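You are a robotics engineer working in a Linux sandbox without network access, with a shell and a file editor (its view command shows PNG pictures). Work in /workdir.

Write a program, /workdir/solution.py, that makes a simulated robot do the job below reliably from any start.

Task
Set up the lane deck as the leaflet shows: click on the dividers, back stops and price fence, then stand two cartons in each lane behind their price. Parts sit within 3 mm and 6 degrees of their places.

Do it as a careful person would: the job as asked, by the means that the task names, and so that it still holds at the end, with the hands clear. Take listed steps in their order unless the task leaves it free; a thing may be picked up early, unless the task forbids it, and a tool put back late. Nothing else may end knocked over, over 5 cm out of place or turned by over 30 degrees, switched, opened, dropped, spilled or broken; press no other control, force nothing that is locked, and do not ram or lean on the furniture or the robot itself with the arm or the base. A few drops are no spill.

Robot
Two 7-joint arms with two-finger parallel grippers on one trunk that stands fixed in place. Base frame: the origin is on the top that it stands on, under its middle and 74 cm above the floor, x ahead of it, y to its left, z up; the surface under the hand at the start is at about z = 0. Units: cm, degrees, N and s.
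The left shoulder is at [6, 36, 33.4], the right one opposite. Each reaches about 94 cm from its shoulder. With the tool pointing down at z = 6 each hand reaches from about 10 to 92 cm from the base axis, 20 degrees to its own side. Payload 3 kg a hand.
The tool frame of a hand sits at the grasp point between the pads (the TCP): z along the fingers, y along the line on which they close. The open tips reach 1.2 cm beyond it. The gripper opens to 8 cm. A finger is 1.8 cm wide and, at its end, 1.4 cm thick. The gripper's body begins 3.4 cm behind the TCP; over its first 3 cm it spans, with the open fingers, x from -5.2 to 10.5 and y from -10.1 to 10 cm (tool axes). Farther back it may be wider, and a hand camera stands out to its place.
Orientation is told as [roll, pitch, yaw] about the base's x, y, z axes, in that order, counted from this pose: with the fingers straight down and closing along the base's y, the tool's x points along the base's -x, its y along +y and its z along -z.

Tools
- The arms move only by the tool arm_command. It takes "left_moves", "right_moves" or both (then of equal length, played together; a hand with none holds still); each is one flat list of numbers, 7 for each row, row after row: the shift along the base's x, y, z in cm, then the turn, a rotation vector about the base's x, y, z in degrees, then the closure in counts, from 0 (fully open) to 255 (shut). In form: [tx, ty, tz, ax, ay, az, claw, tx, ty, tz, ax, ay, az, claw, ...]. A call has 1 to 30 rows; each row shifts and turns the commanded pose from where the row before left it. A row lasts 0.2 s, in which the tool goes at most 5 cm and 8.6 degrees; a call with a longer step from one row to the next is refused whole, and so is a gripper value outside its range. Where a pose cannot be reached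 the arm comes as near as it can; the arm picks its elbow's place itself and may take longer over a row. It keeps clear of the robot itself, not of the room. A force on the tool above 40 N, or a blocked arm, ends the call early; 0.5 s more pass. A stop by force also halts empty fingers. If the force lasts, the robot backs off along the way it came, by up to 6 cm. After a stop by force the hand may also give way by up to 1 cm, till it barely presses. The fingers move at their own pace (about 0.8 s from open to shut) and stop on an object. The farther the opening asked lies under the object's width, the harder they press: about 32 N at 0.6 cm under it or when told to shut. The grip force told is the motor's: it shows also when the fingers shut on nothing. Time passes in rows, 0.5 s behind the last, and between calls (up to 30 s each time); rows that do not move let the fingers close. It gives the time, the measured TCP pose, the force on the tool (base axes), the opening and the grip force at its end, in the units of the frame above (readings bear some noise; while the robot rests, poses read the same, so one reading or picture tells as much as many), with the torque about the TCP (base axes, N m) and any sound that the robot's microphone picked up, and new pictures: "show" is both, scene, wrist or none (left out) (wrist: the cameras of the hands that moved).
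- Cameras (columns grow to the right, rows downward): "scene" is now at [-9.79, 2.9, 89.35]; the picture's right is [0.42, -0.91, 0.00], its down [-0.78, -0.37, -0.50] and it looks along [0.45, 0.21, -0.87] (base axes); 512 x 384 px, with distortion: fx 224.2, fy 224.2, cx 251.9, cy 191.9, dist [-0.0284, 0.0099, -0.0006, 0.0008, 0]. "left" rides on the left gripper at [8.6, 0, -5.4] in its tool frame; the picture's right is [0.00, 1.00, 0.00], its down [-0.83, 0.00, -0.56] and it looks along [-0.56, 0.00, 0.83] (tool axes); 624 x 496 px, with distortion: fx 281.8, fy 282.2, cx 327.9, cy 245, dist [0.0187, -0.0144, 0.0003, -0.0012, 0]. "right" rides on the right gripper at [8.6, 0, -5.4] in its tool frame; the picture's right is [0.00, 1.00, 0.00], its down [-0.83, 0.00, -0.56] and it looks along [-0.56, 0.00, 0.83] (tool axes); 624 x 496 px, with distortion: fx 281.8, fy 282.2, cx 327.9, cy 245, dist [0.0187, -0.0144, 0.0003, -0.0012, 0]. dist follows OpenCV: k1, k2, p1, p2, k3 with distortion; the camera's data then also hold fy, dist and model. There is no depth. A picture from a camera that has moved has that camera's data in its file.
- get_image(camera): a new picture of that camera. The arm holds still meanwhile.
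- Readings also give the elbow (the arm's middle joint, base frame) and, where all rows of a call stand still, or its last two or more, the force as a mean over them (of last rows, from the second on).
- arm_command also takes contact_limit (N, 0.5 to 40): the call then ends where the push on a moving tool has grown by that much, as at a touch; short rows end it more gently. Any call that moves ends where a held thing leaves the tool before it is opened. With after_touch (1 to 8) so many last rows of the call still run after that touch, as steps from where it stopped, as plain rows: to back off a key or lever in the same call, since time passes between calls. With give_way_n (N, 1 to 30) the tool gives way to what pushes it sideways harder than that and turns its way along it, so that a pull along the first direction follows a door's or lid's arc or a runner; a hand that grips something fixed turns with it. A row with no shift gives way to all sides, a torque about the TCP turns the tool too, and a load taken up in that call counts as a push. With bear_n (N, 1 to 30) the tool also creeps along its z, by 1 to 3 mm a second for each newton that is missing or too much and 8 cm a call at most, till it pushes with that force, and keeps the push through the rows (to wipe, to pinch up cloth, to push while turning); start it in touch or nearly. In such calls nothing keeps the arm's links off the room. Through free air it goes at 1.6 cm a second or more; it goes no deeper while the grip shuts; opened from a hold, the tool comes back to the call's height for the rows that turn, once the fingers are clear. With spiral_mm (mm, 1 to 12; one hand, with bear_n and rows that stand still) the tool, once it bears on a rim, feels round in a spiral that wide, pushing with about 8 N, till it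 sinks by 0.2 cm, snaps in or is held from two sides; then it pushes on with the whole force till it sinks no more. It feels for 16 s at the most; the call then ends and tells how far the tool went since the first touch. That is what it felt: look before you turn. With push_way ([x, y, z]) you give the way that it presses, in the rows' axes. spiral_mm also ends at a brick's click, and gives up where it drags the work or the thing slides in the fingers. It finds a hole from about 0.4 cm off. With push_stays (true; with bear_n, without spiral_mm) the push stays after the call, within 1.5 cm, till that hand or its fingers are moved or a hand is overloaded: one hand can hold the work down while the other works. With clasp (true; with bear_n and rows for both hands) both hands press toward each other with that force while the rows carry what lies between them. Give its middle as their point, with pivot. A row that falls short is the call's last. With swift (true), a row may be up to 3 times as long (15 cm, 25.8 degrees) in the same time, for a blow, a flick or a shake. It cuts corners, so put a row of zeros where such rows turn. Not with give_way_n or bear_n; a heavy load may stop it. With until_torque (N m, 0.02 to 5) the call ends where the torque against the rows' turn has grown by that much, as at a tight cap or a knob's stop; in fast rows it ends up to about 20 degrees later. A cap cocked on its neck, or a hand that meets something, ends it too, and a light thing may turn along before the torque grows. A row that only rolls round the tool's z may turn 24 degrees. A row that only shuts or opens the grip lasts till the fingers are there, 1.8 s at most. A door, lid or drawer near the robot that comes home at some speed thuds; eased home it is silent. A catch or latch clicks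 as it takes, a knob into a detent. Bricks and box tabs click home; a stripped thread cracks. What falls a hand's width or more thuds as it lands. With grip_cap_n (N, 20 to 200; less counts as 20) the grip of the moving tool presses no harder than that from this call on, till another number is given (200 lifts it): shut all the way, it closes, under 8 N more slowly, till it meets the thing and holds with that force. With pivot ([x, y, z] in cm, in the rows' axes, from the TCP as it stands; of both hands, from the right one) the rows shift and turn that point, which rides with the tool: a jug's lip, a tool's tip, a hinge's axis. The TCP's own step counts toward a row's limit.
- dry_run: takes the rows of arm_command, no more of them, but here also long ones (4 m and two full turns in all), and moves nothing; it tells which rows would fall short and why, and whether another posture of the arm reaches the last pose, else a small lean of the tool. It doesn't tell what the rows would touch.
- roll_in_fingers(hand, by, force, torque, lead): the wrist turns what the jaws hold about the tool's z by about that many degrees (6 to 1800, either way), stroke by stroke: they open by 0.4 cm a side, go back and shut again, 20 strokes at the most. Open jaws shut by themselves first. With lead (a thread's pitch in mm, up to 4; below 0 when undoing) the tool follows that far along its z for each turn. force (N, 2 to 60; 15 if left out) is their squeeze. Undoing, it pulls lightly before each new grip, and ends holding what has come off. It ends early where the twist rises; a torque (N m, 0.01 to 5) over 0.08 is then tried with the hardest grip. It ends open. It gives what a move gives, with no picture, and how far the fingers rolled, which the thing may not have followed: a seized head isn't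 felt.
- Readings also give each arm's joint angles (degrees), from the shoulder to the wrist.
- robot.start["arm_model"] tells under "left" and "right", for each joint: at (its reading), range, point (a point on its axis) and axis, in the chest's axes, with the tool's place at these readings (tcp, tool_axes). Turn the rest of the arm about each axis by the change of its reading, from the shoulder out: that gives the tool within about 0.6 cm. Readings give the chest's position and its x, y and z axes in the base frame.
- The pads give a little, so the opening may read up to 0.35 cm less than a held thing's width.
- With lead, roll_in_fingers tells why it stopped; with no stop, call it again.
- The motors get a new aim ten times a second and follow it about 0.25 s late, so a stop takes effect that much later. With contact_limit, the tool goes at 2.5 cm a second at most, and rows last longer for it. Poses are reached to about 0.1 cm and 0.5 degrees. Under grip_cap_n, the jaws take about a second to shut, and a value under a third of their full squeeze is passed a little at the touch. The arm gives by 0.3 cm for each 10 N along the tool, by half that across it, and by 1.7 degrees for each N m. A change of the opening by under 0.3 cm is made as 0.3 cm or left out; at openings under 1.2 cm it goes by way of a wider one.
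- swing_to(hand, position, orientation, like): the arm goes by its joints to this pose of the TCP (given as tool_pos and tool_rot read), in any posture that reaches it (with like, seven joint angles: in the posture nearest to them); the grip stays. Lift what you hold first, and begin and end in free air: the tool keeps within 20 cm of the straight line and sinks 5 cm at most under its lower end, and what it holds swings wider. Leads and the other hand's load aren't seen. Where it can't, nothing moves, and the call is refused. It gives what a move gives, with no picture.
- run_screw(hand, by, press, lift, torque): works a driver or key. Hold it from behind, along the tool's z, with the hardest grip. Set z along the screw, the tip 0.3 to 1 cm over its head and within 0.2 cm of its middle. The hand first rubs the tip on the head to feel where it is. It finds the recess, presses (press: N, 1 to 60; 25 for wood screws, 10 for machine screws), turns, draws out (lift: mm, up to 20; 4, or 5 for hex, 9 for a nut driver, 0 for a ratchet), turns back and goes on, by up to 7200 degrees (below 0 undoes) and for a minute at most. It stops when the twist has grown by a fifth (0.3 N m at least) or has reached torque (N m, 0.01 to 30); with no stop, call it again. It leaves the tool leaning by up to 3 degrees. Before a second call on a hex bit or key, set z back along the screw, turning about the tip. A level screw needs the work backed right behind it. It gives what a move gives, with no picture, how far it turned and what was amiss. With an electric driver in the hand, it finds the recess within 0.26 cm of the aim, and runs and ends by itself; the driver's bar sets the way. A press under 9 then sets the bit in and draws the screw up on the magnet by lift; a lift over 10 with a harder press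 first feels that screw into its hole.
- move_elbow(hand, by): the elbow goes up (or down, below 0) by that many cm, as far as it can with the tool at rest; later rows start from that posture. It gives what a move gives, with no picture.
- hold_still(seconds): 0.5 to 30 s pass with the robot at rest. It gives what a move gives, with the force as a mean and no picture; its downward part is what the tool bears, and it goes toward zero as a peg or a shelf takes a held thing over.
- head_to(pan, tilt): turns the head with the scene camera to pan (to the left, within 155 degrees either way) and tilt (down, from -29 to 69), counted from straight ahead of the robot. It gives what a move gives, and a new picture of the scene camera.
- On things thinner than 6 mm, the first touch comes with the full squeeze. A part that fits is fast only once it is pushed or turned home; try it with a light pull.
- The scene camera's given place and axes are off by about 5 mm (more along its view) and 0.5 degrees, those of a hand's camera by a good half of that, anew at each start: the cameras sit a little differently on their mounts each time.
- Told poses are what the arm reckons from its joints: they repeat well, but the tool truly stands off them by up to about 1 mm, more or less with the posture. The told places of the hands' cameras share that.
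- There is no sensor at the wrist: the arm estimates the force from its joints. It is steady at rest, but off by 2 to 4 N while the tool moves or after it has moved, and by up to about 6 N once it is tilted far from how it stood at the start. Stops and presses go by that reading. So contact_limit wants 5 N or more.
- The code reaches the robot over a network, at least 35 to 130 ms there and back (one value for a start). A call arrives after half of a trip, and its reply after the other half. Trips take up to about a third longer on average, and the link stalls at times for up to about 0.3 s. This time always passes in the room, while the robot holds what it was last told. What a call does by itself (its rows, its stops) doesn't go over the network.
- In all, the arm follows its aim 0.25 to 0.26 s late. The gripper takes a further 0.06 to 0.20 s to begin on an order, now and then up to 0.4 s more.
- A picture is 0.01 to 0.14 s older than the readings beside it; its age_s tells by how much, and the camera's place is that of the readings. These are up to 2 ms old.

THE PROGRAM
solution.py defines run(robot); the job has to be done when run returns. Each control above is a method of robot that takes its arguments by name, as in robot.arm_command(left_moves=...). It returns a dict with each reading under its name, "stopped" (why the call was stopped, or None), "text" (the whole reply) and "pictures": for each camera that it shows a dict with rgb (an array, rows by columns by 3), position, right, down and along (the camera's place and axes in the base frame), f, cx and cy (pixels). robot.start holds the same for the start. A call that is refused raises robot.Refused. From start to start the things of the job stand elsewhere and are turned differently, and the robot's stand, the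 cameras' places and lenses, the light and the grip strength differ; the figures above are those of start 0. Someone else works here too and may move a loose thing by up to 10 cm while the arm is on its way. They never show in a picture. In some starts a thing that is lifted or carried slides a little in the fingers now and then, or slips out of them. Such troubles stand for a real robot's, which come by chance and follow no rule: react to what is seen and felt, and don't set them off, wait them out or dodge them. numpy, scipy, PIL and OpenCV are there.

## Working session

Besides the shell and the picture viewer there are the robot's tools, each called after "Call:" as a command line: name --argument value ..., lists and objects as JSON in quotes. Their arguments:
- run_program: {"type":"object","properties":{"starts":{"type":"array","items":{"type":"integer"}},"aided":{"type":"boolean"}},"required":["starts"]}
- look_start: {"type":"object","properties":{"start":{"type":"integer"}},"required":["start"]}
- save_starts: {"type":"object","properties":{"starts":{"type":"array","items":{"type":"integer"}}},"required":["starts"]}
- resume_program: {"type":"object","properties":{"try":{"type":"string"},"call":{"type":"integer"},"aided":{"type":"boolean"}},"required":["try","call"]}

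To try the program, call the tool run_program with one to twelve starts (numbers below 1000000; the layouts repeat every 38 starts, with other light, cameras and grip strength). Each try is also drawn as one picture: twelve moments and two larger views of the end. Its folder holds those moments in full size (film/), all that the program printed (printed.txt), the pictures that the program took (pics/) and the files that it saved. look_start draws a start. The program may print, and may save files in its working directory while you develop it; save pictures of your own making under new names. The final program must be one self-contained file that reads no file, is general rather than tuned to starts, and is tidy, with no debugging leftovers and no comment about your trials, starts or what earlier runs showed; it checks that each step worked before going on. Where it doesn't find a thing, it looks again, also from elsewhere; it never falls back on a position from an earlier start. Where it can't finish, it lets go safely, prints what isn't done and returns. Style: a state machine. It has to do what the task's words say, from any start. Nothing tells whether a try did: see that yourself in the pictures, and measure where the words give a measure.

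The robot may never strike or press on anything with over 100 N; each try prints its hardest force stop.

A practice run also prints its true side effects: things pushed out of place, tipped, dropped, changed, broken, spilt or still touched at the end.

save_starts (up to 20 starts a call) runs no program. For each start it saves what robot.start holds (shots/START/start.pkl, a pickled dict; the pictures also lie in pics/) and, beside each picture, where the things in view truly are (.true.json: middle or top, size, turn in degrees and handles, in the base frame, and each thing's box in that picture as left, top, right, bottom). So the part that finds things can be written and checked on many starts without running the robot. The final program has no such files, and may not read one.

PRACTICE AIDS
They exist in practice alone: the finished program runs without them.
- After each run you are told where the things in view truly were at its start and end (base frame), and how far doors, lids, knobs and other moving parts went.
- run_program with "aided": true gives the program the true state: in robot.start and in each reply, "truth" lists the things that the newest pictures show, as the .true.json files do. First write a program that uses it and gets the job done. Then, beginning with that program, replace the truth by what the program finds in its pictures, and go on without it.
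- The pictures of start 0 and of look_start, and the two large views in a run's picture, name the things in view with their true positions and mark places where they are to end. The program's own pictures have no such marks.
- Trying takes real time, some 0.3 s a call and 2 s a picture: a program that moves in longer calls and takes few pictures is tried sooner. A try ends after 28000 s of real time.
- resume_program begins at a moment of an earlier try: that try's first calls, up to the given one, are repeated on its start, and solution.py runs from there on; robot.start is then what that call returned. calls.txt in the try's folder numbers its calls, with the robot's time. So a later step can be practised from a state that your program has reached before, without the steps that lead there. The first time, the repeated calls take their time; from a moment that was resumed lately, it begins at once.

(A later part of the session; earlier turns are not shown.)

```bash
cd /workdir && cat src/f_job.py; cat dev/hooks.py; cat dev/ev.sh; cat dev/sub.py; cat dev/mock.py; cat dev/logs.py
```

```text
# ---------------------------------------------------------------------------------------- the job

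CARRYING_PACE = 2.4
IN_HAND = np.array([0.6, 0.03, 0.6, 0.3, 8.0, 0.3])
FINE = ((0.15, 1), (0.1, 1), (0.1, 1))
WHOLE_TABLE = (-26, -52), (36, 48)


class Job:
    """The state machine: each state is a method that returns the next state, or None at the end."""

    def __init__(self, robot):
        self.robot, self.readings = robot, dict(robot.start)
        self.arms = [Arm(robot, name, self.readings) for name in ('left', 'right')]
        self.arms[0].partner, self.arms[1].partner = self.arms[::-1]
        self.room = self.move = None
        self.steps, self.views = [], []
        self.inspected = 0
        self.setbacks = 0

    def run(self):
        state = self.clear_view
        while state and self.setbacks < 12:
            state = state()
        self.finish()

    # ---- helpers

    def open_places(self, step):
        return [place for place in step if not any(thing.place is place for thing in self.room.things)]

    def way_to(self, arm, goal, opening, then=()):
        """A way for the empty hand to the goal, from which the arm can go on along more poses, or None."""
        body = hand_boxes(max(opening, arm.opening))
        for margin in (2.9, 1.0):
            path = self.room.route(arm, arm.tool, goal, body, self.room.obstacles(), margin, arm.joints)
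            if path and arm.can_follow(path + list(then)):
                return path
        return None

    def travel(self, arm, goal, opening=FULL_OPENING):
        """Takes the empty hand to the goal."""
        path = self.way_to(arm, goal, opening)
        if path:
            arm.set_opening(opening)
        arrived = bool(path) and arm.follow(path)
        if arrived:
            arm.raise_elbow()
        return arrived

    def untwist(self, arm):
        if np.abs(arm.drift).max() > 65 and self.travel(arm, arm.ready):
            arm.untwist()

    def park(self, arm):
        if not arm.parked:
            self.untwist(arm)
            if self.travel(arm, arm.rest):
                arm.untwist()

    def make_ready(self, arm):
        self.park(arm.partner)
        self.untwist(arm)

    def look(self, arm, x, y, distance, pitch=20, yaw=0):
        """A view of a spot given in the deck's frame, or None."""
        self.make_ready(arm)
        for tool in self.room.sights(arm, moved(self.room.deck, (x, y, 1)), distance, pitch, yaw):
            if self.travel(arm, tool):
                return arm.picture(self.room.deck)
        return None

    def nearer_arm(self, x, y):
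        spot = moved(self.room.deck, (x, y, 0))
        return min(self.arms, key=lambda arm: np.linalg.norm(spot - arm.chain.shoulder) + 25 * arm.parked)

    def update(self, views, low, high):
        """Brings the things between low and high up to date with the views, and looks there for those missing."""
        room = self.room
        for thing in list(room.things):
            near, others = best_views(thing, views), room.others(thing)
            score, shown = agreement(thing, near, others)
            spot = moved(inverse(room.deck), thing.middle)[:2]
            if shown < 0.7 or (spot < low).any() or (spot > high).any() or thing.place and thing.kind not in CARTONS and score > 0.2:
                continue
            seen, score = relocate(thing, near, others)
            if score < 0.55:
                print(f'a {thing.kind.name} is no longer where it was')
                room.things.remove(thing)
            elif not (thing.place and seen.is_at(thing.place.frame, 0.35, 5)):
                thing.frame, thing.place = seen.frame, None
        if self.missing():
            volume = Volume(views, room.deck, low, high, room.others())
            for kind, count in self.missing().items():
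                likely = [place.frame for step in self.steps for place in self.open_places(step) if place.kind is kind]
                room.things += Search(kind, volume, views, room.others()).find(count, likely)

    def missing(self):
        counts = {kind: kind.count - sum(thing.kind is kind for thing in self.room.things) for kind in KINDS}
        return {kind: count for kind, count in counts.items() if count}

    def setback(self, text, state):
        print(text)
        self.setbacks += 1
        return state

    # ---- states: finding things

    def clear_view(self):
        for arm in self.arms:
            high = raised(arm.tool, max(0, 40 - arm.tool[2, 3]))
            arm.follow(line(arm.tool, high) + arm.chain.sweep(high, arm.rest, arm.joints, arm.chain.solve([arm.rest])[0][0]))
            arm.untwist()
        return self.locate_deck

    def locate_deck(self):
        pan, tilt = self.robot.start['head pan, tilt']
        for turn, dip in ((0, 0), (15, -8), (-15, -8), (35, 0), (-35, 0)):
            deck = find_deck(View(self.robot.head_to(pan=pan + turn, tilt=tilt + dip)['pictures']['scene']))
            if deck is not None:
                self.room = Room(self.arms, deck)
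                return self.calibrate_cameras
        return self.setback('the deck was not found', None)

    def calibrate_cameras(self):
        """Looks at the studs from several sides with each hand, and on the way at that hand's side of the table."""
        studs, self.views = [], []
        for arm in self.arms[::-1]:
            arm.mount, arm.table = np.eye(4), None
            close = [self.look(arm, -1, y, distance + 3 * self.setbacks, pitch, yaw)
                     for y, distance, pitch, yaw in ((0, 34, 25, 0), (6, 27, 15, -60), (-6, 27, 15, 60), (0, 25, 5, 0))]
            studs.insert(0, list(filter(None, close)))
            self.views.insert(0, studs[0] + self.survey(arm))
        result = calibrate(studs, self.room.deck)
        if result is None:
            return self.setback('the studs were not made out', self.locate_deck if self.setbacks < 2 else None)
        self.room.deck, mounts = result
        self.steps = leaflet_steps(self.room.deck)
        for arm, mount, views in zip(self.arms, mounts, self.views):
            for view in views:
                view.frame = view.told @ mount
            arm.mount, arm.table = mount, table_colour(views, self.room.deck)
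            for view in views:
                classify(view, arm.table, self.room.deck)
        self.views = sum(self.views, [])
        return self.take_stock

    def survey(self, arm):
        spots = [(10, 0, 10), (14, 18, 10), (14, 40, 15), (-5, 46, 30), (-8, 30, 35), (-5, 16, 30)]
        return list(filter(None, [self.look(arm, x, y * arm.side, 38, pitch) for x, y, pitch in spots]))

    def take_stock(self):
        room = self.room
        leaflet = find_leaflet(self.views, room.deck)
        room.fixtures.append(Thing(LEAFLET, leaflet) if leaflet is not None else Thing(LEAFLET, room.deck @ shift(20)))
        self.update(self.views, *WHOLE_TABLE)
        room.clutter, self.views = find_clutter(self.views, room.deck, room.others()), []
        return self.search_table if self.missing() else self.choose

    def search_near(self):
        """Looks from all sides at the spot at which a part was lost."""
        x, y, _ = moved(inverse(self.room.deck), self.lost_at)
        arm = self.nearer_arm(x, y)
        views = list(filter(None, [self.look(arm, min(x, 20), y, distance, pitch, yaw * arm.side) for distance, pitch, yaw in
                                   ((34, 30, 0), (28, -5, 90), (28, -5, 10), (28, -5, -70), (28, -5, -150))]))
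        self.update(views, np.maximum((x - 20, y - 20), WHOLE_TABLE[0]), np.minimum((x + 20, y + 20), WHOLE_TABLE[1]))
        self.room.unseen = []
        return self.search_table if self.missing() else self.choose

    def search_table(self):
        self.update([view for arm in self.arms for view in self.survey(arm)], *WHOLE_TABLE)
        for kind, count in self.missing().items():
            self.setback(f'{count} {kind.name} not found', None)
        return self.choose

    def lose(self, text, thing):
        self.lost_at = thing.middle
        self.room.things.remove(thing)
        self.room.unseen = [shift(*thing.middle[:2]) @ box(-12, 12, -12, 12, 0, 10)]
        return self.setback(f'{thing.kind.name}: {text}', self.search_near)

    def inspect(self):
        """Looks at the deck to see that all that was put there sits at its place."""
        arm = self.nearer_arm(0, 0)
        views = list(filter(None, [self.look(arm, -2, y, 30, pitch) for y, pitch in ((9, 25), (0, 5), (-9, 25))]))
        self.update(views, (-25, -32), (22, 32))
        self.inspected = sum(len(step) - len(self.open_places(step)) for step in self.steps)
        return self.search_table if self.missing() else self.choose

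    # ---- states: moving a part

    def choose(self):
        done = 0
        for step in self.steps:
            places = self.open_places(step)
            if len(places) == len(step) and done != self.inspected:
                return self.inspect
            if places:
                self.move = next((move for place in places for move in self.room.options(place) if self.feasible(move)), None)
                return self.approach if self.move else self.setback(f'no way to set the {places[0].name}', None)
            done += len(step)
        return self.inspect if done != self.inspected else None

    def feasible(self, move):
        arm, room = move.arm, self.room
        onward = [move.end] if isinstance(move, Push) else \
            room.route(arm, move.grasp, room.hover(move), move.body, room.obstacles(move.thing), 1.0)
        if not onward:
            return False
        self.make_ready(arm)
        ending = onward[-1] if isinstance(move, Push) else move.goal @ move.hold
        return bool(self.way_to(arm, move.grip.backed(move.grasp), move.grip.before, [move.grasp] * 3 + onward + [ending] * 3))

    def approach(self):
        """Looks at the part from close by, and brings the fingers beside it."""
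        move, room = self.move, self.room
        arm, thing = move.arm, move.thing
        views = []
        if thing.kind is FENCE:
            views = list(filter(None, [self.look(arm, *moved(inverse(room.deck), thing.middle)[:2], 26, 15)]))
        if not self.travel(arm, move.grip.backed(move.grasp), move.grip.before):
            return self.failed_grasp('the hand did not get there')
        views.append(arm.picture(room.deck))
        seen, score = relocate(thing, views, room.others(thing))
        if score < 0.45 or not seen.is_at(thing.frame, 0.8, 8):
            return self.lose('it is not where it was seen', thing)
        thing.frame = seen.frame
        for other in room.things:
            if not other.place and np.linalg.norm(other.middle - thing.middle) < 18:
                score, shown = agreement(other, views[-1:], room.others(other))
                if score < 0 and shown > 0.6:
                    return self.lose('it is not where it was seen', other)
        if not self.close_in(move):
            return self.failed_grasp('the fingers met something')
        return self.push if isinstance(move, Push) else self.grip

    @staticmethod
    def close_in(move):
        """Takes the fingers the last of the way to the part; if they meet something, they go back."""
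        arm = move.arm
        arrived = arm.go(move.grip.backed(move.grasp, 3), 1.0, contact_limit=8) and arm.go(move.grasp, 0.5, contact_limit=8)
        if not arrived and apart(arm.tool, move.grasp)[0] > 0.3:
            arm.go(move.grip.backed(arm.aim), 1.5)
            return False
        return True

    def failed_grasp(self, text):
        self.room.failed_grasps.append((self.move.arm, self.move.grasp))
        return self.lose(text, self.move.thing)

    def push(self):
        move = self.move
        move.arm.go(move.end, 0.5, contact_limit=8)
        move.arm.go(line(move.arm.aim, move.grasp, 0.5)[0])
        move.arm.go(raised(move.arm.aim, APPROACH), 1.5)
        move.thing.frame, self.lost_at = move.goal, move.thing.middle
        return self.setback('the fence had to be drawn from the leaflet', self.search_near)

    def grip(self):
        move = self.move
        move.arm.move_fingers(0)
        if self.holds(move) and self.note_hold(move) > 0.25:
            return self.carry
        self.let_go(move)
        return self.failed_grasp('the grip missed it')

    def note_hold(self, move):
        """Notes how the part sits in the fingers and how it looks there; gives how well the picture bears that out."""
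        arm, others = move.arm, self.room.others(move.thing)
        view = arm.picture(self.room.deck)
        seen = refine(move.thing, [view], others, IN_HAND, arm.tool, FINE)
        move.hold, move.looks = inverse(move.thing.frame) @ arm.tool, inverse(arm.tool) @ seen.frame
        score, shown = agreement(seen, [view], others)
        return score if shown > 0.4 else 1.0

    @staticmethod
    def holds(move):
        return abs(move.arm.opening - move.grip.width + 0.05) < 0.2 + 0.03 * move.grip.width

    @staticmethod
    def let_go(move):
        move.arm.move_fingers(move.grip.after)
        move.arm.go(move.grip.backed(move.arm.aim), 1.5)

    def dropped(self):
        move = self.move
        back = move.thing.frame[:3, 3] - move.held[:3, 3]
        move.thing.frame = shift(*unit(back) * min(5, np.linalg.norm(back))) @ move.held
        self.let_go(move)
        return self.lose('it slipped from the fingers', move.thing)

    def carry(self):
        move, room = self.move, self.room
        arm = move.arm
        path = room.route(arm, arm.tool, room.hover(move), move.body, room.obstacles(move.thing), 1.0, arm.joints, CARRYING_PACE)
        arrived = path is not None and arm.follow(path)
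        if not self.holds(move):
            return self.dropped
        if not arrived:
            arm.go(raised(arm.aim, 3), 1.0, contact_limit=8)
            return self.setback(f'{move.thing.kind.name}: its way is barred', self.put_aside)
        arm.raise_elbow()
        return self.aim

    def aim(self):
        """Sees whether the part has slid in the fingers, and where the studs are from here."""
        move, room = self.move, self.room
        arm, others = move.arm, room.others(move.thing)
        view = arm.picture(self.room.deck)
        seen = refine(Thing(move.thing.kind, arm.tool @ move.looks), [view], others, IN_HAND, arm.tool, FINE)
        slide = inverse(arm.tool) @ seen.frame @ inverse(move.looks)
        if np.greater(apart(slide, np.eye(4)), (0.35, 3)).any():
            move.hold, move.looks = move.hold @ inverse(slide), slide @ move.looks
        move.target = deck_offset(view, room.deck, others + [seen]) @ move.goal @ move.hold
        if isinstance(move, Handover):
            return self.take_over
        return self.click if move.place and move.thing.kind not in CARTONS else self.stand

    def take_over(self):
        """The other hand grips the part by its top; then the first one lets go and leaves."""
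        given, room = self.move, self.room
        giver, arm, thing = given.arm, given.arm.partner, given.thing
        thing.frame, giver.waiting = given.held, True
        takes = room.takes(arm, thing, TOP_GRIPS[thing.kind])
        moves = [Move(arm, thing, grip, thing.frame, None, cost / 2 + crowding([thing.frame @ grip.tool @ grip.hand_before], giver.boxes())[0])
                 for cost, grip in takes]
        moves = sorted([move for move in moves if np.isfinite(move.cost)], key=lambda move: move.cost)[:15]
        move = next((move for move in moves if self.way_to(arm, move.grip.backed(move.grasp), move.grip.before, [move.grasp] * 3)), None)
        taken = move and self.travel(arm, move.grip.backed(move.grasp), move.grip.before) and self.close_in(move)
        if taken:
            arm.move_fingers(0)
            taken = self.holds(move)
            self.let_go(given if taken else move)
        stays, leaves = (move, giver) if taken else (given, arm)
        stays.arm.waiting, leaves.waiting = True, False
        self.park(leaves)
        stays.arm.waiting, self.move = False, stays
        if not self.holds(stays):
            return self.dropped
        if not taken:
            return self.setback(f'{thing.kind.name}: the other hand did not get it', self.put_down)
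        self.note_hold(move)
        return self.put_aside

    def click(self):
        move = self.move
        arm = move.arm

        def sunk():
            return arm.tool[2, 3] - move.target[2, 3] < 0.48

        heard = False
        if arm.go(raised(move.target, STUD_HEIGHT + 0.3), 0.5, contact_limit=8):
            arm.send(line(arm.aim, raised(move.target, 0.3), 0.2))
            heard = arm.press() if sunk() else arm.feel_round()
            if not heard and sunk() and self.holds(move):
                heard = self.press_anew(move)
        if heard:
            return self.release
        arm.go(self.room.hover(move), 0.5)
        if not self.holds(move):
            return self.dropped
        return self.setback(f'the {move.place.name} did not click', self.put_aside)

    def press_anew(self, move):
        """Lets the part settle on its studs, and presses it with a new grip."""
        arm = move.arm
        arm.move_fingers(move.grip.after)
        move.hold = move.grip.tool
        arm.go(raised(move.goal @ move.hold, 0.3), 0.3, contact_limit=8)
        arm.move_fingers(0)
        return self.holds(move) and arm.press()

    def stand(self):
        move = self.move
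        arm = move.arm
        over = raised(move.target, arm.tool[2, 3] - move.target[2, 3])
        if arm.go(over, 0.5, contact_limit=7) and arm.go(raised(move.target, 1.2), 0.5, contact_limit=7):
            arm.go(raised(move.target, -0.03 if move.place else -0.3), 0.3, contact_limit=7)
        if not self.holds(move):
            return self.dropped
        if arm.tool[2, 3] - move.target[2, 3] < (0.5 if move.place else 1.2):
            return self.release
        arm.go(over, 1.0)
        return self.setback(f'the {move.thing.kind.name} met something', self.put_aside)

    def put_aside(self):
        """Sends the part in the hand to a free spot on the table."""
        move, room = self.move, self.room
        arm, thing, obstacles = move.arm, move.thing, room.obstacles(move.thing)
        thing.frame, move.tries = move.held, move.tries + 1
        spots, costs = room.spots(thing, [move.goal[:3, 3]] if move.tries > 1 and not move.place else [])
        costs += room.reach_costs(arm, spots @ move.hold, [move.grip] * len(spots), obstacles, False)
        for at in np.argsort(costs)[:20 if move.tries < 4 and not isinstance(move, Handover) else 0]:
            move.goal, move.place = spots[at], None
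            path = np.isfinite(costs[at]) and room.route(arm, arm.tool, room.hover(move), move.body, obstacles, 1.0, arm.joints)
            if path and arm.can_follow(path + [move.goal @ move.hold] * 3):
                return self.carry
        return self.put_down

    def put_down(self):
        """Lowers the part in the hand onto whatever is below it."""
        move = self.move
        move.thing.frame = move.held
        move.arm.go(raised(move.arm.tool, -move.thing.lowest), 0.5, contact_limit=7)
        self.let_go(move)
        return self.lose('it was put down where it hung', move.thing)

    def release(self):
        move = self.move
        move.thing.frame, move.thing.place = move.goal, move.place
        self.let_go(move)
        return self.choose

    def finish(self):
        if self.room:
            for arm in self.arms:
                self.park(arm)
        left = [place.name for step in self.steps for place in self.open_places(step)]
        print('not done: ' + ', '.join(left) if left else 'the lane deck is set up' if self.steps else 'nothing is done')


def run(robot):
    Job(robot).run()


# ======== development hooks (never part of the final file)
import pickle as _pk, builtins as _b, time as _t, traceback as _tb
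np.set_printoptions(suppress=True, linewidth=250, precision=2)
_notes = open('notes.txt', 'w'); _msgs = []; _pics = []
def note(*a): _b.print(*a, file=_notes, flush=True)
def print(*a): note('PRINT', *a); _msgs.append(' '.join(map(str, a)))
class _Spy:
    def __init__(s, r): s._r = r; s.start = r.start; s.Refused = r.Refused; s.n = 0; s.job = None
    def __getattr__(s, name):
        f = getattr(s._r, name)
        def call(**kw):
            s.n += 1
            try: r = f(**kw)
            except s.Refused as e: note('  #%d %s REFUSED %s' % (s.n, name, e)); raise
            if name == 'dry_run':
                if 'every row is in reach' not in r['text']: note('  #%d dry_run %s' % (s.n, r['text'][:400].replace('\n', ' ')))
            elif name in ('get_image', 'head_to'):
                h = kw.get('camera', 'scene'); j = s.job; a = j.arms[h == 'right']; p = dict(r['pictures'][h])
                p['rgb'] = cv2.imencode('.png', p['rgb'])[1]
                _pics.append(dict(n=s.n, name=s.state if h != 'scene' else 'scene', arm=h, pic=p, tool=a.tool, opening=a.opening, truth=r.get('truth'), mount=a.mount, table=a.table,
                                  deck=j.room and j.room.deck, things=j.room and [(t.kind.name, t.frame.copy(), t.place and t.place.name) for t in j.room.others()],
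                                  move=j.move and (j.room.things.index(j.move.thing) if j.move.thing in j.room.things else -1, j.move.hold, j.move.goal, j.move.arm.name)))
                note('  #%d picture %d %s' % (s.n, len(_pics) - 1, h))
            else:
                h = kw.get('hand') or ('left' if 'left_moves' in kw else 'right')
                note('  #%d %s %s rows=%d t=%.1f' % (s.n, name[:5], h, len(kw.get(h + '_moves', [])) // 7, r['time']), r[h + '_tool_pos'], r[h + '_tool_rot'], 'F', r[h + '_ft_force'], 'w', r[h + '_gripper_width'],
                     'e', r[h + '_elbow'][2], 'q', np.round(r[h + '_joint angles']).astype(int).tolist(), *(['HEARD', r['heard']] if r.get('heard') else []), *(['STOPPED', r['stopped']] if r['stopped'] else []))
                if 'spiral_mm' in kw or r['stopped'] or 'out of reach' in r['text']: note('    TEXT', ' | '.join(l for l in r['text'].split('\n') if not l.startswith(('left_', 'right_', 'chest', 'head', 'time'))))
            m = s.job.move
            if m and r.get('truth') and s.state in ('carry', 'aim', 'click', 'stand', 'release', 'approach', 'grip') and name != 'dry_run':
                tool = m.arm.tool
                fr = m.thing.frame if s.state in ('approach', 'grip', 'release') else tool @ inverse(m.hold); mid = moved(fr, m.thing.kind.shape.middle)
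                c = [o for o in r['truth'] if m.thing.kind.name in o['name']]
                if c and name == 'get_image':
                    o = min(c, key=lambda o: np.linalg.norm(o['centre'] - mid)); d = (o['centre'] - mid) @ tool[:3, :3]
                    note('    TRUTH', s.state, m.thing.kind.name, 'off(tool)', d, 'tilt', o['tilt'], 'yaw', o['yaw'], 'mine %.1f' % wrap(np.degrees(np.arctan2(fr[1, 0], fr[0, 0])) - 90), 'FAR' if np.linalg.norm(d) > .3 or o['tilt'] > 1 else '')
            return r
        return call
def _wrap(name):
    f = getattr(Job, name)
    def g(self):
        self.robot.state = name; t = _t.process_time(); m = self.move; before = m and m.hold
        note('STATE', name); out = f(self); m = self.move
        if name == 'choose' and out == self.approach: note('  PLAN', type(m).__name__, m.arm.name, m.thing.kind.name, m.thing.middle, '->', m.place and m.place.name, m.goal[:3, 3], 'grip', m.grip.tool[:3, 3], m.grip.width, 'z', m.grip.tool[:3, 2], 'cost %.1f' % m.cost, 'cpu %.1f' % (_t.process_time() - t))
        if name == 'aim' and hasattr(m, 'target'): note('  AIM', m.thing.kind.name, 'slide', step_between(inverse(before), inverse(m.hold)), 'deck', step_between(m.goal @ m.hold, m.target))
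        return out
    setattr(Job, name, g)
for _n in ('clear_view locate_deck calibrate_cameras take_stock search_near search_table inspect choose approach push grip dropped carry aim click stand release take_over put_aside put_down').split():
    if hasattr(Job, _n): _wrap(_n)
_agreement = agreement
def agreement(thing, views, others):
    r = _agreement(thing, views, others); import sys
    who = sys._getframe(1).f_code.co_name
    if who in ('approach', 'aim', 'update', 'see_in_hand'): note('   agree', who, thing.kind.name, thing.middle, '%.2f %.2f' % r, 'at place' if thing.place else '')
    return r
def run(robot):
    spy = _Spy(robot); job = Job(spy); spy.job = job; spy.state = ''
    try: job.run()
    except Exception: note(_tb.format_exc()); _msgs.append('CRASH ' + _tb.format_exc()[-120:])
    finally:
        _pk.dump(_pics, open('log.pkl', 'wb'))
        _b.print(' | '.join(_msgs)[-400:], 'cpu %.0f' % _t.process_time())
# key events of a run folder
grep -n -E "PRINT|STOPPED|REFUSED|FAR|Traceback|Error" runs/$1/notes.txt | sed -E 's/ q \[[^]]*\]//' | cut -c1-${2:-210}
S='src/c_sight.py'; A='src/d_arm.py'; P='src/e_plan.py'; J='src/f_job.py'; H='dev/hooks.py'; B='src/b_deck.py'; C='src/c_shapes.py'
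def sub(f,a,b,n=1):
    s=open(f).read(); assert s.count(a)>=1,(f,a); open(f,'w').write(s.replace(a,b) if n==0 else s.replace(a,b,n))
def between(f,a,b,new):
    s=open(f).read(); i=s.index(a); j=s.index(b,i+1) if b else len(s); open(f,'w').write(s[:i]+new+s[j:])
from dev.common import *
load_src(globals(),['a_geometry','b_deck','c_shapes','c_sight','d_arm','e_plan','f_job'])
KK={k.name:k for k in [*KINDS,LEAFLET,DECK,ARM_FOOT,HEAD_POLE]}
class Mock:
    class Refused(Exception): pass
    def __init__(s,start=0):
        s.start=L('/workdir/shots/%d/start.pkl'%start); s.rows=0
    def put(s,arm,tool,seed=None):
        q=arm.chain.solve([tool],seed)[0][0]; n=arm.name
        return {n+'_tool_pos':tool[:3,3].tolist(),n+'_tool_rot':Rotation.from_matrix((tool@TOOL_DOWN)[:3,:3]).as_euler('xyz',degrees=True).tolist(),n+'_joint angles':q.tolist(),'stopped':None,'text':''}
    def arm_command(s,**kw):
        arm=s.job.arms['right_moves' in kw]; rows=np.reshape(kw[arm.name+'_moves'],(-1,7)); t=arm.aim
        for r in rows: t=pose(t[:3,3]+r[:3],(spin(*r[3:6])@t)[:3,:3])
        s.rows+=len(rows)
        return {**s.put(arm,t),arm.name+'_gripper_width':8*(1-rows[-1,6]/255)}
    def dry_run(s,**kw): return {'text':'every row is in reach'}
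    def swing_to(s,**kw): return {}
def job_of(deck,things,start=0):
    r=Mock(start); j=Job(r); r.job=j; j.room=Room(j.arms,deck); j.steps=leaflet_steps(deck); P={p.name:p for s in j.steps for p in s}
    for n,f,pl in things:
        t=Thing(KK[n],f); t.place=P.get(pl)
        if t.kind in KINDS: j.room.things.append(t)
        elif t.kind is LEAFLET: j.room.fixtures.append(t)
    j.room.clutter=[deck@box(-30,39,-130,-52,0,20)]
    for a in j.arms: j.readings.update(r.put(a,a.rest)); a.aim=a.tool
    return j
from dev.common import *
load_src(globals(),['a_geometry','b_deck','c_shapes','c_sight','d_arm'])
KK={k.name:k for k in [*KINDS,LEAFLET,DECK,ARM_FOOT,HEAD_POLE]}
TN={'lane divider':DIVIDER,'back stop':STOP,'price fence':FENCE,**{k.name:k for k in CARTONS}}
PAL=np.array([(255,0,0),(160,0,255),(0,200,200),(255,140,0),(255,255,255),(0,90,0),(255,255,0),(70,70,110)],np.float32)
def load(run):
    return L(glob.glob('/workdir/runs/%s/log.pkl'%run)[0])
def view_of(e,mount=None,table=None,deck=None):
    p=dict(e['pic']); p['rgb']=cv2.imdecode(p['rgb'],1)
    v=View(p,e['mount'] if mount is None else mount,e['tool']@hand_boxes(e['opening'])[:7] if e['name']!='scene' else ())
    t=e['table'] if table is None else table
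    if t is not None: classify(v,t,e['deck'] if deck is None else deck)
    return v
def things_of(e): return [Thing(KK[n],f) for n,f,_ in e['things']]
def truth(e):
    t=e.get('truth') or []
    return t.get('things',[]) if isinstance(t,dict) else t
def draw(v,things,s=1,others=()):
    im=np.uint8(cv2.resize(v.rgb,None,fx=s,fy=s,interpolation=cv2.INTER_CUBIC).clip(0,255)).copy()
    for t in things:
        p,n,o=visible_edges(t,v,[x for x in list(things)+list(others) if x is not t])
        for u,k in zip((v.project(p)+.5)*s-.5,o): cv2.circle(im,tuple(np.int32(np.round(u*16))),8,(0,255,0) if k else (255,0,255),-1,cv2.LINE_AA,4)
    return im
def cls(v): return v.classes@PAL/255
```

```bash
cd /workdir && cat tmp/h2.py tmp/hcol.py tmp/v2.py; ls runs; ls runs/019*; ls dev tmp | head -120
```

```text
from tmp.h1 import *
def in_hand(thing, view, others, tool):
    """The held thing where the view shows it: it may have sunk between the pads and swung about them."""
    across = tool[:3, 1]
    up = unit(Z - across * across[2] - 0.01 * tool[:3, 2])
    basis = pose(tool[:3, 3], np.array([np.cross(across, up), across, up]).T)

    def worth(guess):
        sunk, swing = np.abs(step_between(np.eye(4), inverse(basis) @ guess.frame @ inverse(thing.frame) @ basis)[[2, 4]])
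        return agreement(guess, [view], others)[0] + edgefit(guess, view, others) - 0.05 * min(2, sunk / 0.4) - 0.05 * min(3, swing / 3)

    swings = [0, *(side * swing for side in (1, -1) for swing in (3, 6, 10, 15, 21, 28, 36, 45, 55, 66, 78, 90))]
    guesses = [Thing(thing.kind, basis @ shift(z=-sunk) @ spin(y=swing) @ inverse(basis) @ thing.frame) for swing in swings for sunk in (0, 0.4, 0.8, 1.2, 1.6)]
    level = guesses[:5]
    swung = sorted(guesses[5:], key=lambda g: -agreement(g, [view], others)[0])[:8]
    fits = [refine(g, [view], others, np.array([0.08, 0.05, 0.15, 0.3, 0.5, 0.3]), basis, ((0.15, 1), (0.1, 1), (0.1, 1))) for g in level]
    fits += [refine(g, [view], others, np.array([0.15, 0.05, 0.2, 0.3, 4, 0.3]), basis, ((0.4, 0), (0.25, 0), (0.15, 1), (0.1, 1), (0.1, 1))) for g in swung]
    w=[worth(f) for f in fits]; best=fits[int(np.argmax(w))]
    return best, step_between(np.eye(4), inverse(basis) @ best.frame @ inverse(thing.frame) @ basis), w
def one(p):
    r,i,g,e=p; kind,hold,vg,ve,og,oe,true=prep(p); t0=time.time()
    t=Thing(kind,e['tool']@inverse(hold)); s,st,w=in_hand(t,ve,oe,e['tool']); d=(s.middle-t.middle)@e['tool'][:3,:3]
    return dict(r=r,i=i,k=kind.name[:6],st=st,d=d,true=true,w=w,t=time.time()-t0)
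if __name__=='__main__':
    P=L('tmp/pairs.pkl'); R=sorted(map(one,P),key=lambda s:s['k']); by={}
    for o in R:
        t=o['true']; slid=t is not None and np.abs(t).max()>.17
        if slid or abs(o['st'][2])>.2 or abs(o['st'][4])>1.5: print('%s:%d'%(o['r'],o['i']),o['k'],o['st'][[0,2,4]],'d',o['d'][[0,2]],'true',None if t is None else t[[0,2]],'w',np.round(o['w'][:5],2),'%.2f'%max(o['w'][5:]))
        else: by.setdefault(o['k'],[]).append(np.r_[o['st'],max(o['w']),o['t']])
    for k,v in by.items(): print(k,len(v),np.mean(v,0),np.std(v,0),np.min(v,0)[6])
# collects (grip, aim) picture pairs with the truth
from dev.logs import *
import pickle
out=[]
for f in sorted(glob.glob('runs/01[5-9]*/log.pkl')+glob.glob('runs/02*/log.pkl')):
    try: l=L(f)
    except Exception: continue
    g=None
    for i,e in enumerate(l):
        if e['name'] in('grip','take_over'): g=i
        elif e['name']=='aim' and g is not None and e.get('move') and l[g].get('move') and e['things']:
            out.append((f.split('/')[1],i,l[g],e)); g=None
print(len(out)); pickle.dump(out,open('tmp/pairs.pkl','wb'))
from dev.logs import *
ims=[]
for a in sys.argv[2:]:
    r,i=a.split(':'); e=load(r)[int(i)]; v=view_of(e); ims+=[v.rgb,cls(v)]; print(e['name'],e['table'])
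mont(ims,2 if len(ims)<=4 else 4,float(sys.argv[1]))
002_start1
004_start1
005_start1
006_start1
007_start1
008_start0
008_start8
009_start0
009_start14
009_start18
009_start19
009_start24
009_start25
009_start8
009_start9
010_start1
010_start14
011_start1
014_start2
014_start3
015_start2
015_start3
015_start4
016_start1
017_start1
017_start2
017_start5
018_start1
018_start10
018_start11
018_start12
018_start2
018_start5
018_start6
018_start7
019_start0
019_start10
019_start5
019_start7
020_start1
021_start5
runs/019_start0:
calls.txt
film
film.png
log.pkl
notes.txt
pics
printed.txt
solution.py

runs/019_start10:
calls.txt
film
film.png
log.pkl
notes.txt
pics
printed.txt
solution.py

runs/019_start5:
calls.txt
film
film.png
log.pkl
notes.txt
pics
printed.txt
solution.py

runs/019_start7:
calls.txt
film
film.png
log.pkl
notes.txt
pics
printed.txt
solution.py
dev:
common.py
data.py
ev.sh
hooks.py
kin0.py
labels.py
logs.py
mock.py
sub.py
util.py

tmp:
a.py
a1.py
a2.py
a3.py
ag.py
ba.py
base.py
cal1.pkl
col
col.pkl
col.py
colplot.py
d1.py
d2.py
decks.pkl
ev1.py
ev2.py
exp1.py
exp2.py
exp3.py
faces.py
gmm.py
gmm2.pkl
gmm3.pkl
gmmout.py
h1.out
h1.py
h2.py
hcol.py
leaf.pkl
lf.py
m.png
m2.png
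mont.py
notes.txt
o1.txt
o2.txt
p1.py
p2.py
p3.py
pairs.pkl
r1.py
s1.py
sc.py
survey_job.py
t1.out
t1.py
t2.py
t3.py
t4.py
v1.py
v2.py
v3.py
```

View /workdir/runs/019_start0/film.png

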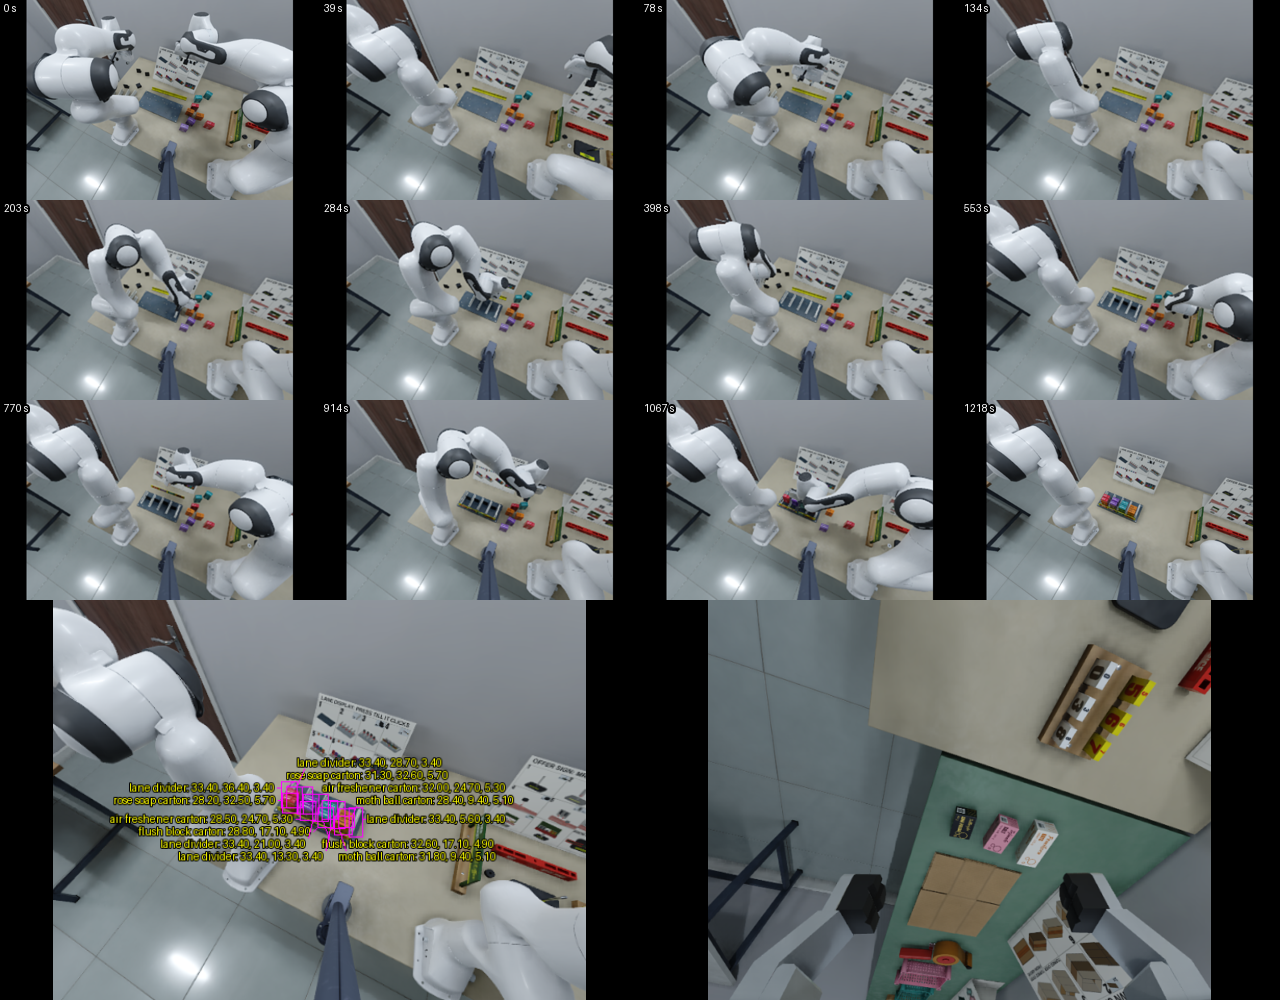

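```bash
cd /workdir && cat tmp/h1.py dev/common.py; sh dev/ev.sh 019_start0 260; grep -n "STATE click" -A9 runs/019_start0/notes.txt | sed -E 's/ q \[[^]]*\]//' | head -60 | cut -c1-200
```

```text
from dev.logs import *
import sys, multiprocessing as mp
IN_HAND = np.array([0.6, 0.03, 0.6, 0.3, 8.0, 0.3]); FINE = ((0.15, 1), (0.1, 1), (0.1, 1))
def edgefit(thing, view, others):
    _, _, offsets, weights, _ = match_edges(thing, view, others, 0, True)
    return (weights * np.exp(-offsets ** 2)).mean() if len(offsets) else 0
def toff(e,kind,hold):
    fr=e['tool']@inverse(hold); mid=moved(fr,kind.shape.middle); c=[o for o in truth(e) if TN.get(o['name']) is kind]
    if not c: return None
    o=min(c,key=lambda o:np.linalg.norm(o['centre']-mid)); d=(o['centre']-mid)@e['tool'][:3,:3]
    return d if np.linalg.norm(d)<3 else None
def prep(p):
    r,i,g,e=p; k=e['move'][0]; th=things_of(g); kind=th[k].kind; hold=e['move'][1]
    vg,ve=view_of(g),view_of(e); og=[t for j,t in enumerate(th) if j!=k]; oe=[t for j,t in enumerate(things_of(e)) if j!=k]
    a,b=toff(g,kind,hold),toff(e,kind,hold)
    return kind,hold,vg,ve,og,oe,(b-a if a is not None and b is not None else None)
def one(p):
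    r,i,g,e=p; kind,hold,vg,ve,og,oe,true=prep(p)
    s=refine(Thing(kind,g['tool']@inverse(hold)),[vg],og,IN_HAND,g['tool'],FINE); looks=inverse(g['tool'])@s.frame
    t=refine(Thing(kind,e['tool']@looks),[ve],oe,IN_HAND,e['tool'],FINE); now=inverse(e['tool'])@t.frame
    d=moved(now,kind.shape.middle)-moved(looks,kind.shape.middle); ang=step_between(looks,now)[4]
    d0=moved(looks,kind.shape.middle)-moved(inverse(hold),kind.shape.middle)
    return '%s:%d %-6s grip %5.2f %5.2f %5.1f e%.2f a%.2f | aim %5.2f %5.2f %5.1f e%.2f a%.2f | true %s'%(r,i,kind.name[:6],d0[0],d0[2],step_between(inverse(hold),looks)[4],edgefit(s,vg,og),agreement(s,[vg],og)[0],d[0],d[2],ang,edgefit(t,ve,oe),agreement(t,[ve],oe)[0],None if true is None else true[[0,2]])
if __name__=='__main__':
    P=L('tmp/pairs.pkl')
    for s in sorted(map(one,P),key=lambda s:s.split()[1]): print(s)
import pickle,glob,time,sys,os
def load_src(g,parts):
    for f in parts: exec(compile(open('/workdir/src/%s.py'%f).read(),f,'exec'),g)
    g['np'].set_printoptions(suppress=True,linewidth=200,precision=2)
def L(f): return pickle.load(open(f,'rb'))
def mont(ims,cols,scale=1,out='/workdir/tmp/m.png'):
    import cv2,numpy as np
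    ims=[cv2.resize(np.uint8(np.clip(i,0,255)),None,fx=scale,fy=scale,interpolation=cv2.INTER_AREA if scale<1 else cv2.INTER_CUBIC) for i in ims]
    ims=[i if i.ndim==3 else np.dstack([i]*3) for i in ims]
    h=max(i.shape[0] for i in ims);w=max(i.shape[1] for i in ims)
    ims=[cv2.copyMakeBorder(i,0,h-i.shape[0],0,w-i.shape[1],0) for i in ims]
    while len(ims)%cols: ims.append(np.zeros_like(ims[0]))
    cv2.imwrite(out,np.vstack([np.hstack(ims[i:i+cols]) for i in range(0,len(ims),cols)])[:,:,::-1])
76:  #85 arm_c left rows=30 t=137.0 [26.25, 61.19, 10.58] [0.0, 15.5, 12.7] F [-1.1, 0.7, -2.5] w 0.0 e 65.39 STOPPED stopped in row 7 (left hand): the held thing left the tool; the commanded pose is now the measured one
81:PRINT divider: it slipped from the fingers
240:    TRUTH approach divider off(tool) [-0.05 -0.72  0.38] tilt 102 yaw 109.0 mine -71.8 FAR
248:    TRUTH grip divider off(tool) [-0.53  0.21  0.12] tilt 90 yaw -71.0 mine -71.6 FAR
254:    TRUTH aim divider off(tool) [-0.56  0.08  0.3 ] tilt 49 yaw -4.0 mine 4.4 FAR
274:    TRUTH aim divider off(tool) [-0.49  0.03  0.26] tilt 0 yaw 90.0 mine 90.1 FAR
279:  #200 arm_c right rows=6 t=326.0 [49.4, -21.01, 3.22] [0.0, -15.2, 180.0] F [2.2, 0.6, 2.3] w 0.26 e 56.61 STOPPED stopped in row 6 (right hand): the force on the tool changed by as much as was asked; the commanded pose now lies on the row's line, as far 
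289:    TRUTH approach divider off(tool) [-0.58 -0.02  0.15] tilt 0 yaw 90.0 mine 90.1 FAR
418:    TRUTH approach back stop off(tool) [  8.28 -12.96  -0.75] tilt 90 yaw 141.0 mine -62.5 FAR
426:    TRUTH grip back stop off(tool) [  8.44 -12.9   -0.79] tilt 90 yaw 141.0 mine -62.6 FAR
431:    TRUTH aim back stop off(tool) [-13.21  -4.77   6.98] tilt 90 yaw 141.0 mine -89.9 FAR
436:  #287 arm_c left rows=5 t=462.4 [47.18, 63.09, 5.04] [0.3, -15.1, -89.8] F [-2.9, -2.6, -0.3] w 0.36 e 58.4 STOPPED stopped in row 5 (left hand): the force on the tool changed by as much as was asked; the commanded pose now lies on the row's line, as far 
459:    TRUTH aim back stop off(tool) [-7.89  1.05  0.22] tilt 0 yaw -90.0 mine -89.8 FAR
474:    TRUTH approach back stop off(tool) [-0.11 -0.11 -0.  ] tilt 90 yaw 141.0 mine -65.6 FAR
481:    TRUTH grip back stop off(tool) [-0.18  0.13 -0.  ] tilt 90 yaw 141.0 mine -49.8 FAR
489:    TRUTH aim back stop off(tool) [0.09 0.08 0.01] tilt 26 yaw 0.0 mine -0.1 FAR
513:  #338 arm_c right rows=6 t=556.8 [44.57, -20.23, 5.32] [-0.7, 0.2, 44.7] F [-0.2, -0.9, 1.7] w 0.32 e 61.2 STOPPED stopped in row 6 (right hand): the force on the tool changed by as much as was asked; the commanded pose now lies on the row's line, as far 
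607:  #391 arm_c left rows=5 t=649.9 [47.56, 28.64, 2.99] [-0.1, 0.2, 90.4] F [-2.0, 0.3, -0.5] w 0.26 e 60.01 STOPPED stopped in row 5 (left hand): the force on the tool changed by as much as was asked; the commanded pose now lies on the row's line, as far al
654:PRINT the price fence did not click
686:  #453 arm_c right rows=17 t=742.1 [47.45, 19.4, 10.39] [-0.1, -0.1, 89.9] F [-0.1, 1.1, -1.5] w 0.0 e 50.48 STOPPED stopped in row 5 (right hand): the held thing left the tool; the commanded pose is now the measured one
691:PRINT price fence: it slipped from the fingers
737:  #485 arm_c right rows=17 t=792.6 [47.53, 18.86, 11.31] [0.0, 0.1, 91.3] F [0.8, -0.3, -1.9] w 0.0 e 52.5 STOPPED stopped in row 5 (right hand): the held thing left the tool; the commanded pose is now the measured one
742:PRINT price fence: it slipped from the fingers
841:    TRUTH approach flush block carton off(tool) [ 6.35 -3.65  1.67] tilt 0 yaw -64.0 mine -66.5 FAR
842:PRINT flush block carton: it is not where it was seen
927:  #591 arm_c left rows=5 t=972.2 [31.6, 9.46, 8.71] [0.6, -0.1, -89.2] F [-1.0, 0.7, 0.0] w 2.98 e 64.4 STOPPED stopped in row 5 (left hand): the force on the tool changed by as much as was asked; the commanded pose now lies on the row's line, as far along
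957:    TRUTH aim air freshener carton off(tool) [-0.08 -0.09  0.41] tilt 1 yaw -90.0 mine 90.2 FAR
962:  #611 arm_c right rows=5 t=1013.5 [31.91, 24.73, 9.29] [0.0, 0.1, 0.4] F [1.8, -0.8, 2.6] w 5.34 e 52.4 STOPPED stopped in row 5 (right hand): the force on the tool changed by as much as was asked; the commanded pose now lies on the row's line, as far alo
1073:  #673 arm_c right rows=5 t=1074.9 [28.56, 17.09, 7.08] [0.1, -0.3, -0.1] F [0.9, 0.3, -0.5] w 5.47 e 56.2 STOPPED stopped in row 5 (right hand): the force on the tool changed by as much as was asked; the commanded pose now lies on the row's line, as far 
1129:  #704 arm_c right rows=5 t=1120.5 [28.37, 24.88, 9.89] [-0.2, -0.1, -179.5] F [3.4, 0.5, 1.4] w 5.36 e 54.0 STOPPED stopped in row 3 (right hand): the force on the tool changed by as much as was asked; the commanded pose now lies on the row's line, as fa
1132:PRINT the air freshener carton met something
1190:    TRUTH aim rose soap carton off(tool) [0.07 0.02 0.36] tilt 0 yaw -90.0 mine -90.0 FAR
1195:  #741 arm_c right rows=5 t=1185.7 [28.14, 32.45, 10.07] [-0.2, -15.0, -179.7] F [0.2, 1.5, 1.7] w 5.47 e 45.91 STOPPED stopped in row 5 (right hand): the force on the tool changed by as much as was asked; the commanded pose now lies on the row's line, as
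1229:PRINT no way to set the rear air freshener carton
1232:PRINT not done: rear air freshener carton
136:STATE click
137-  #115 arm_c left rows=2 t=187.4 [33.37, 5.65, 5.91] [0.1, 14.9, 0.4] F [-1.4, -0.4, -2.7] w 0.26 e 60.49
138-  #116 arm_c left rows=4 t=188.9 [33.25, 5.6, 5.24] [0.1, 15.0, 0.4] F [-1.1, -0.7, -1.5] w 0.26 e 60.1
139-  #117 arm_c left rows=5 t=190.5 [33.29, 5.58, 4.92] [0.1, 14.9, 0.3] F [-4.8, 1.6, 15.1] w 0.26 e 59.91 HEARD snap
140-  #118 arm_c left rows=1 t=191.3 [33.29, 5.58, 4.92] [0.1, 14.9, 0.3] F [-0.5, -1.2, -1.5] w 0.26 e 59.91
141-STATE release
142-  #119 arm_c left rows=1 t=192.3 [33.29, 5.58, 4.92] [0.1, 14.9, 0.3] F [-0.2, -1.0, -2.4] w 1.45 e 59.91
143-  #120 arm_c left rows=4 t=193.8 [33.29, 5.65, 9.97] [0.1, 14.9, 0.4] F [0.2, -0.1, -2.0] w 1.45 e 62.79
144-STATE choose
145-  PLAN Move left divider [28.41 51.92  2.  ] -> divider 4 [33.31 13.25  1.4 ] grip [0.  0.  3.1] 0.3 z [-0.5   0.   -0.87] cost 2.1 cpu 8.6
--
168:STATE click
169-  #131 arm_c left rows=2 t=217.8 [33.28, 13.16, 5.51] [-0.3, 30.1, -0.1] F [-0.7, 0.0, -1.4] w 0.26 e 60.0
170-  #132 arm_c left rows=4 t=219.2 [33.24, 13.31, 4.79] [-0.2, 30.2, 0.0] F [-0.8, 0.3, -1.1] w 0.26 e 59.49
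171-  #133 arm_c left rows=5 t=220.8 [33.27, 13.27, 4.46] [0.0, 30.1, 0.0] F [-7.4, 1.6, 19.4] w 0.26 e 59.28 HEARD snap
172-  #134 arm_c left rows=1 t=221.6 [33.27, 13.27, 4.47] [0.0, 30.1, 0.0] F [-2.3, -1.1, -1.3] w 0.26 e 59.28
173-STATE release
174-  #135 arm_c left rows=1 t=222.7 [33.27, 13.27, 4.46] [0.0, 30.1, 0.0] F [-2.0, -1.4, -1.9] w 1.46 e 59.28
175-  #136 arm_c left rows=4 t=224.1 [33.25, 13.31, 9.45] [0.0, 30.0, 0.1] F [-1.8, -1.5, -2.7] w 1.46 e 62.5
176-STATE choose
177-  PLAN Move left divider [30.68 47.17  2.  ] -> divider 3 [33.29 20.95  1.4 ] grip [0.  0.  3.1] 0.3 z [-0.5   0.   -0.87] cost 2.9 cpu 3.8
--
199:STATE click
200-  #147 arm_c left rows=2 t=241.4 [33.35, 20.88, 5.61] [0.0, 30.0, 0.1] F [-1.3, -0.4, -1.5] w 0.26 e 61.6
201-  #148 arm_c left rows=4 t=242.8 [33.29, 20.94, 4.92] [0.1, 30.0, 0.1] F [-1.1, 0.6, -2.0] w 0.26 e 61.21
202-  #149 arm_c left rows=5 t=244.4 [33.32, 20.98, 4.52] [0.3, 30.0, 0.1] F [-8.1, 4.2, 17.1] w 0.26 e 60.9 HEARD snap
203-  #150 arm_c left rows=1 t=245.3 [33.32, 20.98, 4.52] [0.2, 30.0, 0.1] F [-3.0, 3.1, -1.1] w 0.26 e 60.9
204-STATE release
205-  #151 arm_c left rows=1 t=246.7 [33.33, 20.99, 4.51] [0.1, 30.0, 0.0] F [-1.0, -0.2, -1.5] w 1.46 e 60.89
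206-  #152 arm_c left rows=4 t=248.1 [33.33, 20.89, 9.63] [0.1, 29.9, 0.0] F [-0.2, 0.1, -2.8] w 1.46 e 64.0
207-STATE choose
208-  PLAN Move left divider [25.35 42.49  2.  ] -> divider 2 [33.27 28.65  1.4 ] grip [2.  0.  3.1] 0.3 z [-0.5   0.   -0.87] cost 5.2 cpu 0.5
--
227:STATE click
228-  #163 arm_c left rows=2 t=259.9 [35.25, 28.6, 5.48] [0.0, 30.3, -0.1] F [-2.4, -1.8, -1.6] w 0.26 e 61.71
229-  #164 arm_c left rows=4 t=261.3 [35.31, 28.62, 4.78] [0.0, 30.2, -0.1] F [-1.9, -0.6, -1.3] w 0.26 e 61.19
230-  #165 arm_c left rows=5 t=262.9 [35.28, 28.68, 4.43] [0.1, 30.5, -0.2] F [-9.3, 0.5, 21.4] w 0.26 e 60.92 HEARD snap
231-  #166 arm_c left rows=1 t=263.7 [35.28, 28.68, 4.43] [0.0, 30.5, -0.2] F [-4.3, 1.4, -0.6] w 0.26 e 60.99
232-STATE release
233-  #167 arm_c left rows=1 t=265.1 [35.28, 28.68, 4.42] [0.0, 30.5, -0.2] F [-3.2, -2.4, -1.9] w 1.46 e 61.01
234-  #168 arm_c left rows=4 t=266.6 [35.27, 28.65, 9.41] [0.2, 30.1, 0.0] F [-1.2, -0.5, -3.4] w 1.46 e 64.11
235-STATE choose
236-  PLAN Handover left divider [23.52 60.09  0.94] -> None [34.59 -0.35 12.63] grip [5.2  1.5  0.42] 0.85 z [ 0. -1.  0.] cost 12.1 cpu 1.7
--
309:STATE click
310-  #214 arm_c right rows=4 t=352.0 [33.29, 36.17, 5.6] [-0.1, -18.7, -180.0] F [0.4, 2.8, 0.1] w 0.26 e 33.59
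311-  #215 arm_c right rows=4 t=353.7 [33.53, 36.3, 5.07] [-0.3, -18.5, -179.8] F [2.8, 3.9, 2.1] w 0.26 e 32.61
312-  #216 arm_c right rows=5 t=355.3 [33.43, 36.4, 4.52] [-0.1, -18.1, 179.9] F [-1.8, 0.6, 9.2] w 0.26 e 32.11
313-  #217 arm_c right rows=1 t=356.1 [33.43, 36.42, 4.51] [-0.2, -18.1, 179.9] F [-1.4, -0.2, 11.0] w 0.26 e 32.09
314-  #218 arm_c right rows=1 t=356.9 [33.43, 36.41, 4.51] [-0.3, -18.2, 179.9] F [-2.1, 1.6, 12.2] w 0.26 e 32.18
315-  #219 arm_c right rows=1 t=357.7 [33.44, 36.43, 4.5] [-0.3, -18.2, 180.0] F [-2.6, -1.2, 16.0] w 0.26 e 32.01
316-  #220 arm_c right rows=1 t=358.6 [33.43, 36.32, 4.51] [-0.3, -18.6, -179.9] F [1.1, 6.3, 1.5] w 0.26 e 32.29
317-  #221 arm_c right rows=1 t=360.0 [33.42, 36.33, 4.5] [-0.3, -18.5, -179.9] F [0.5, 2.5, 0.4] w 1.46 e 32.29
318-  #222 arm_c right rows=7 t=362.0 [33.38, 36.37, 4.86] [-0.3, -14.8, -179.8] F [-0.7, 0.0, 0.1] w 1.46 e 34.42
--
376:STATE click
377-  #253 arm_c left rows=3 t=411.6 [33.39, 9.55, 7.49] [0.0, -0.2, -90.3] F [-1.0, -0.3, -1.3] w 0.36 e 63.51
378-  #254 arm_c left rows=4 t=413.1 [33.38, 9.52, 6.69] [0.3, -0.1, -90.1] F [1.8, 1.7, -1.5] w 0.36 e 63.11
379-  #255 arm_c left rows=5 t=414.7 [33.46, 9.53, 6.41] [0.3, 0.0, -90.1] F [-0.3, 5.0, 15.4] w 0.36 e 62.9 HEARD snap
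380-  #256 arm_c left rows=1 t=415.5 [33.47, 9.53, 6.41] [0.2, 0.0, -90.1] F [4.6, 2.6, 1.7] w 0.36 e 62.9
```

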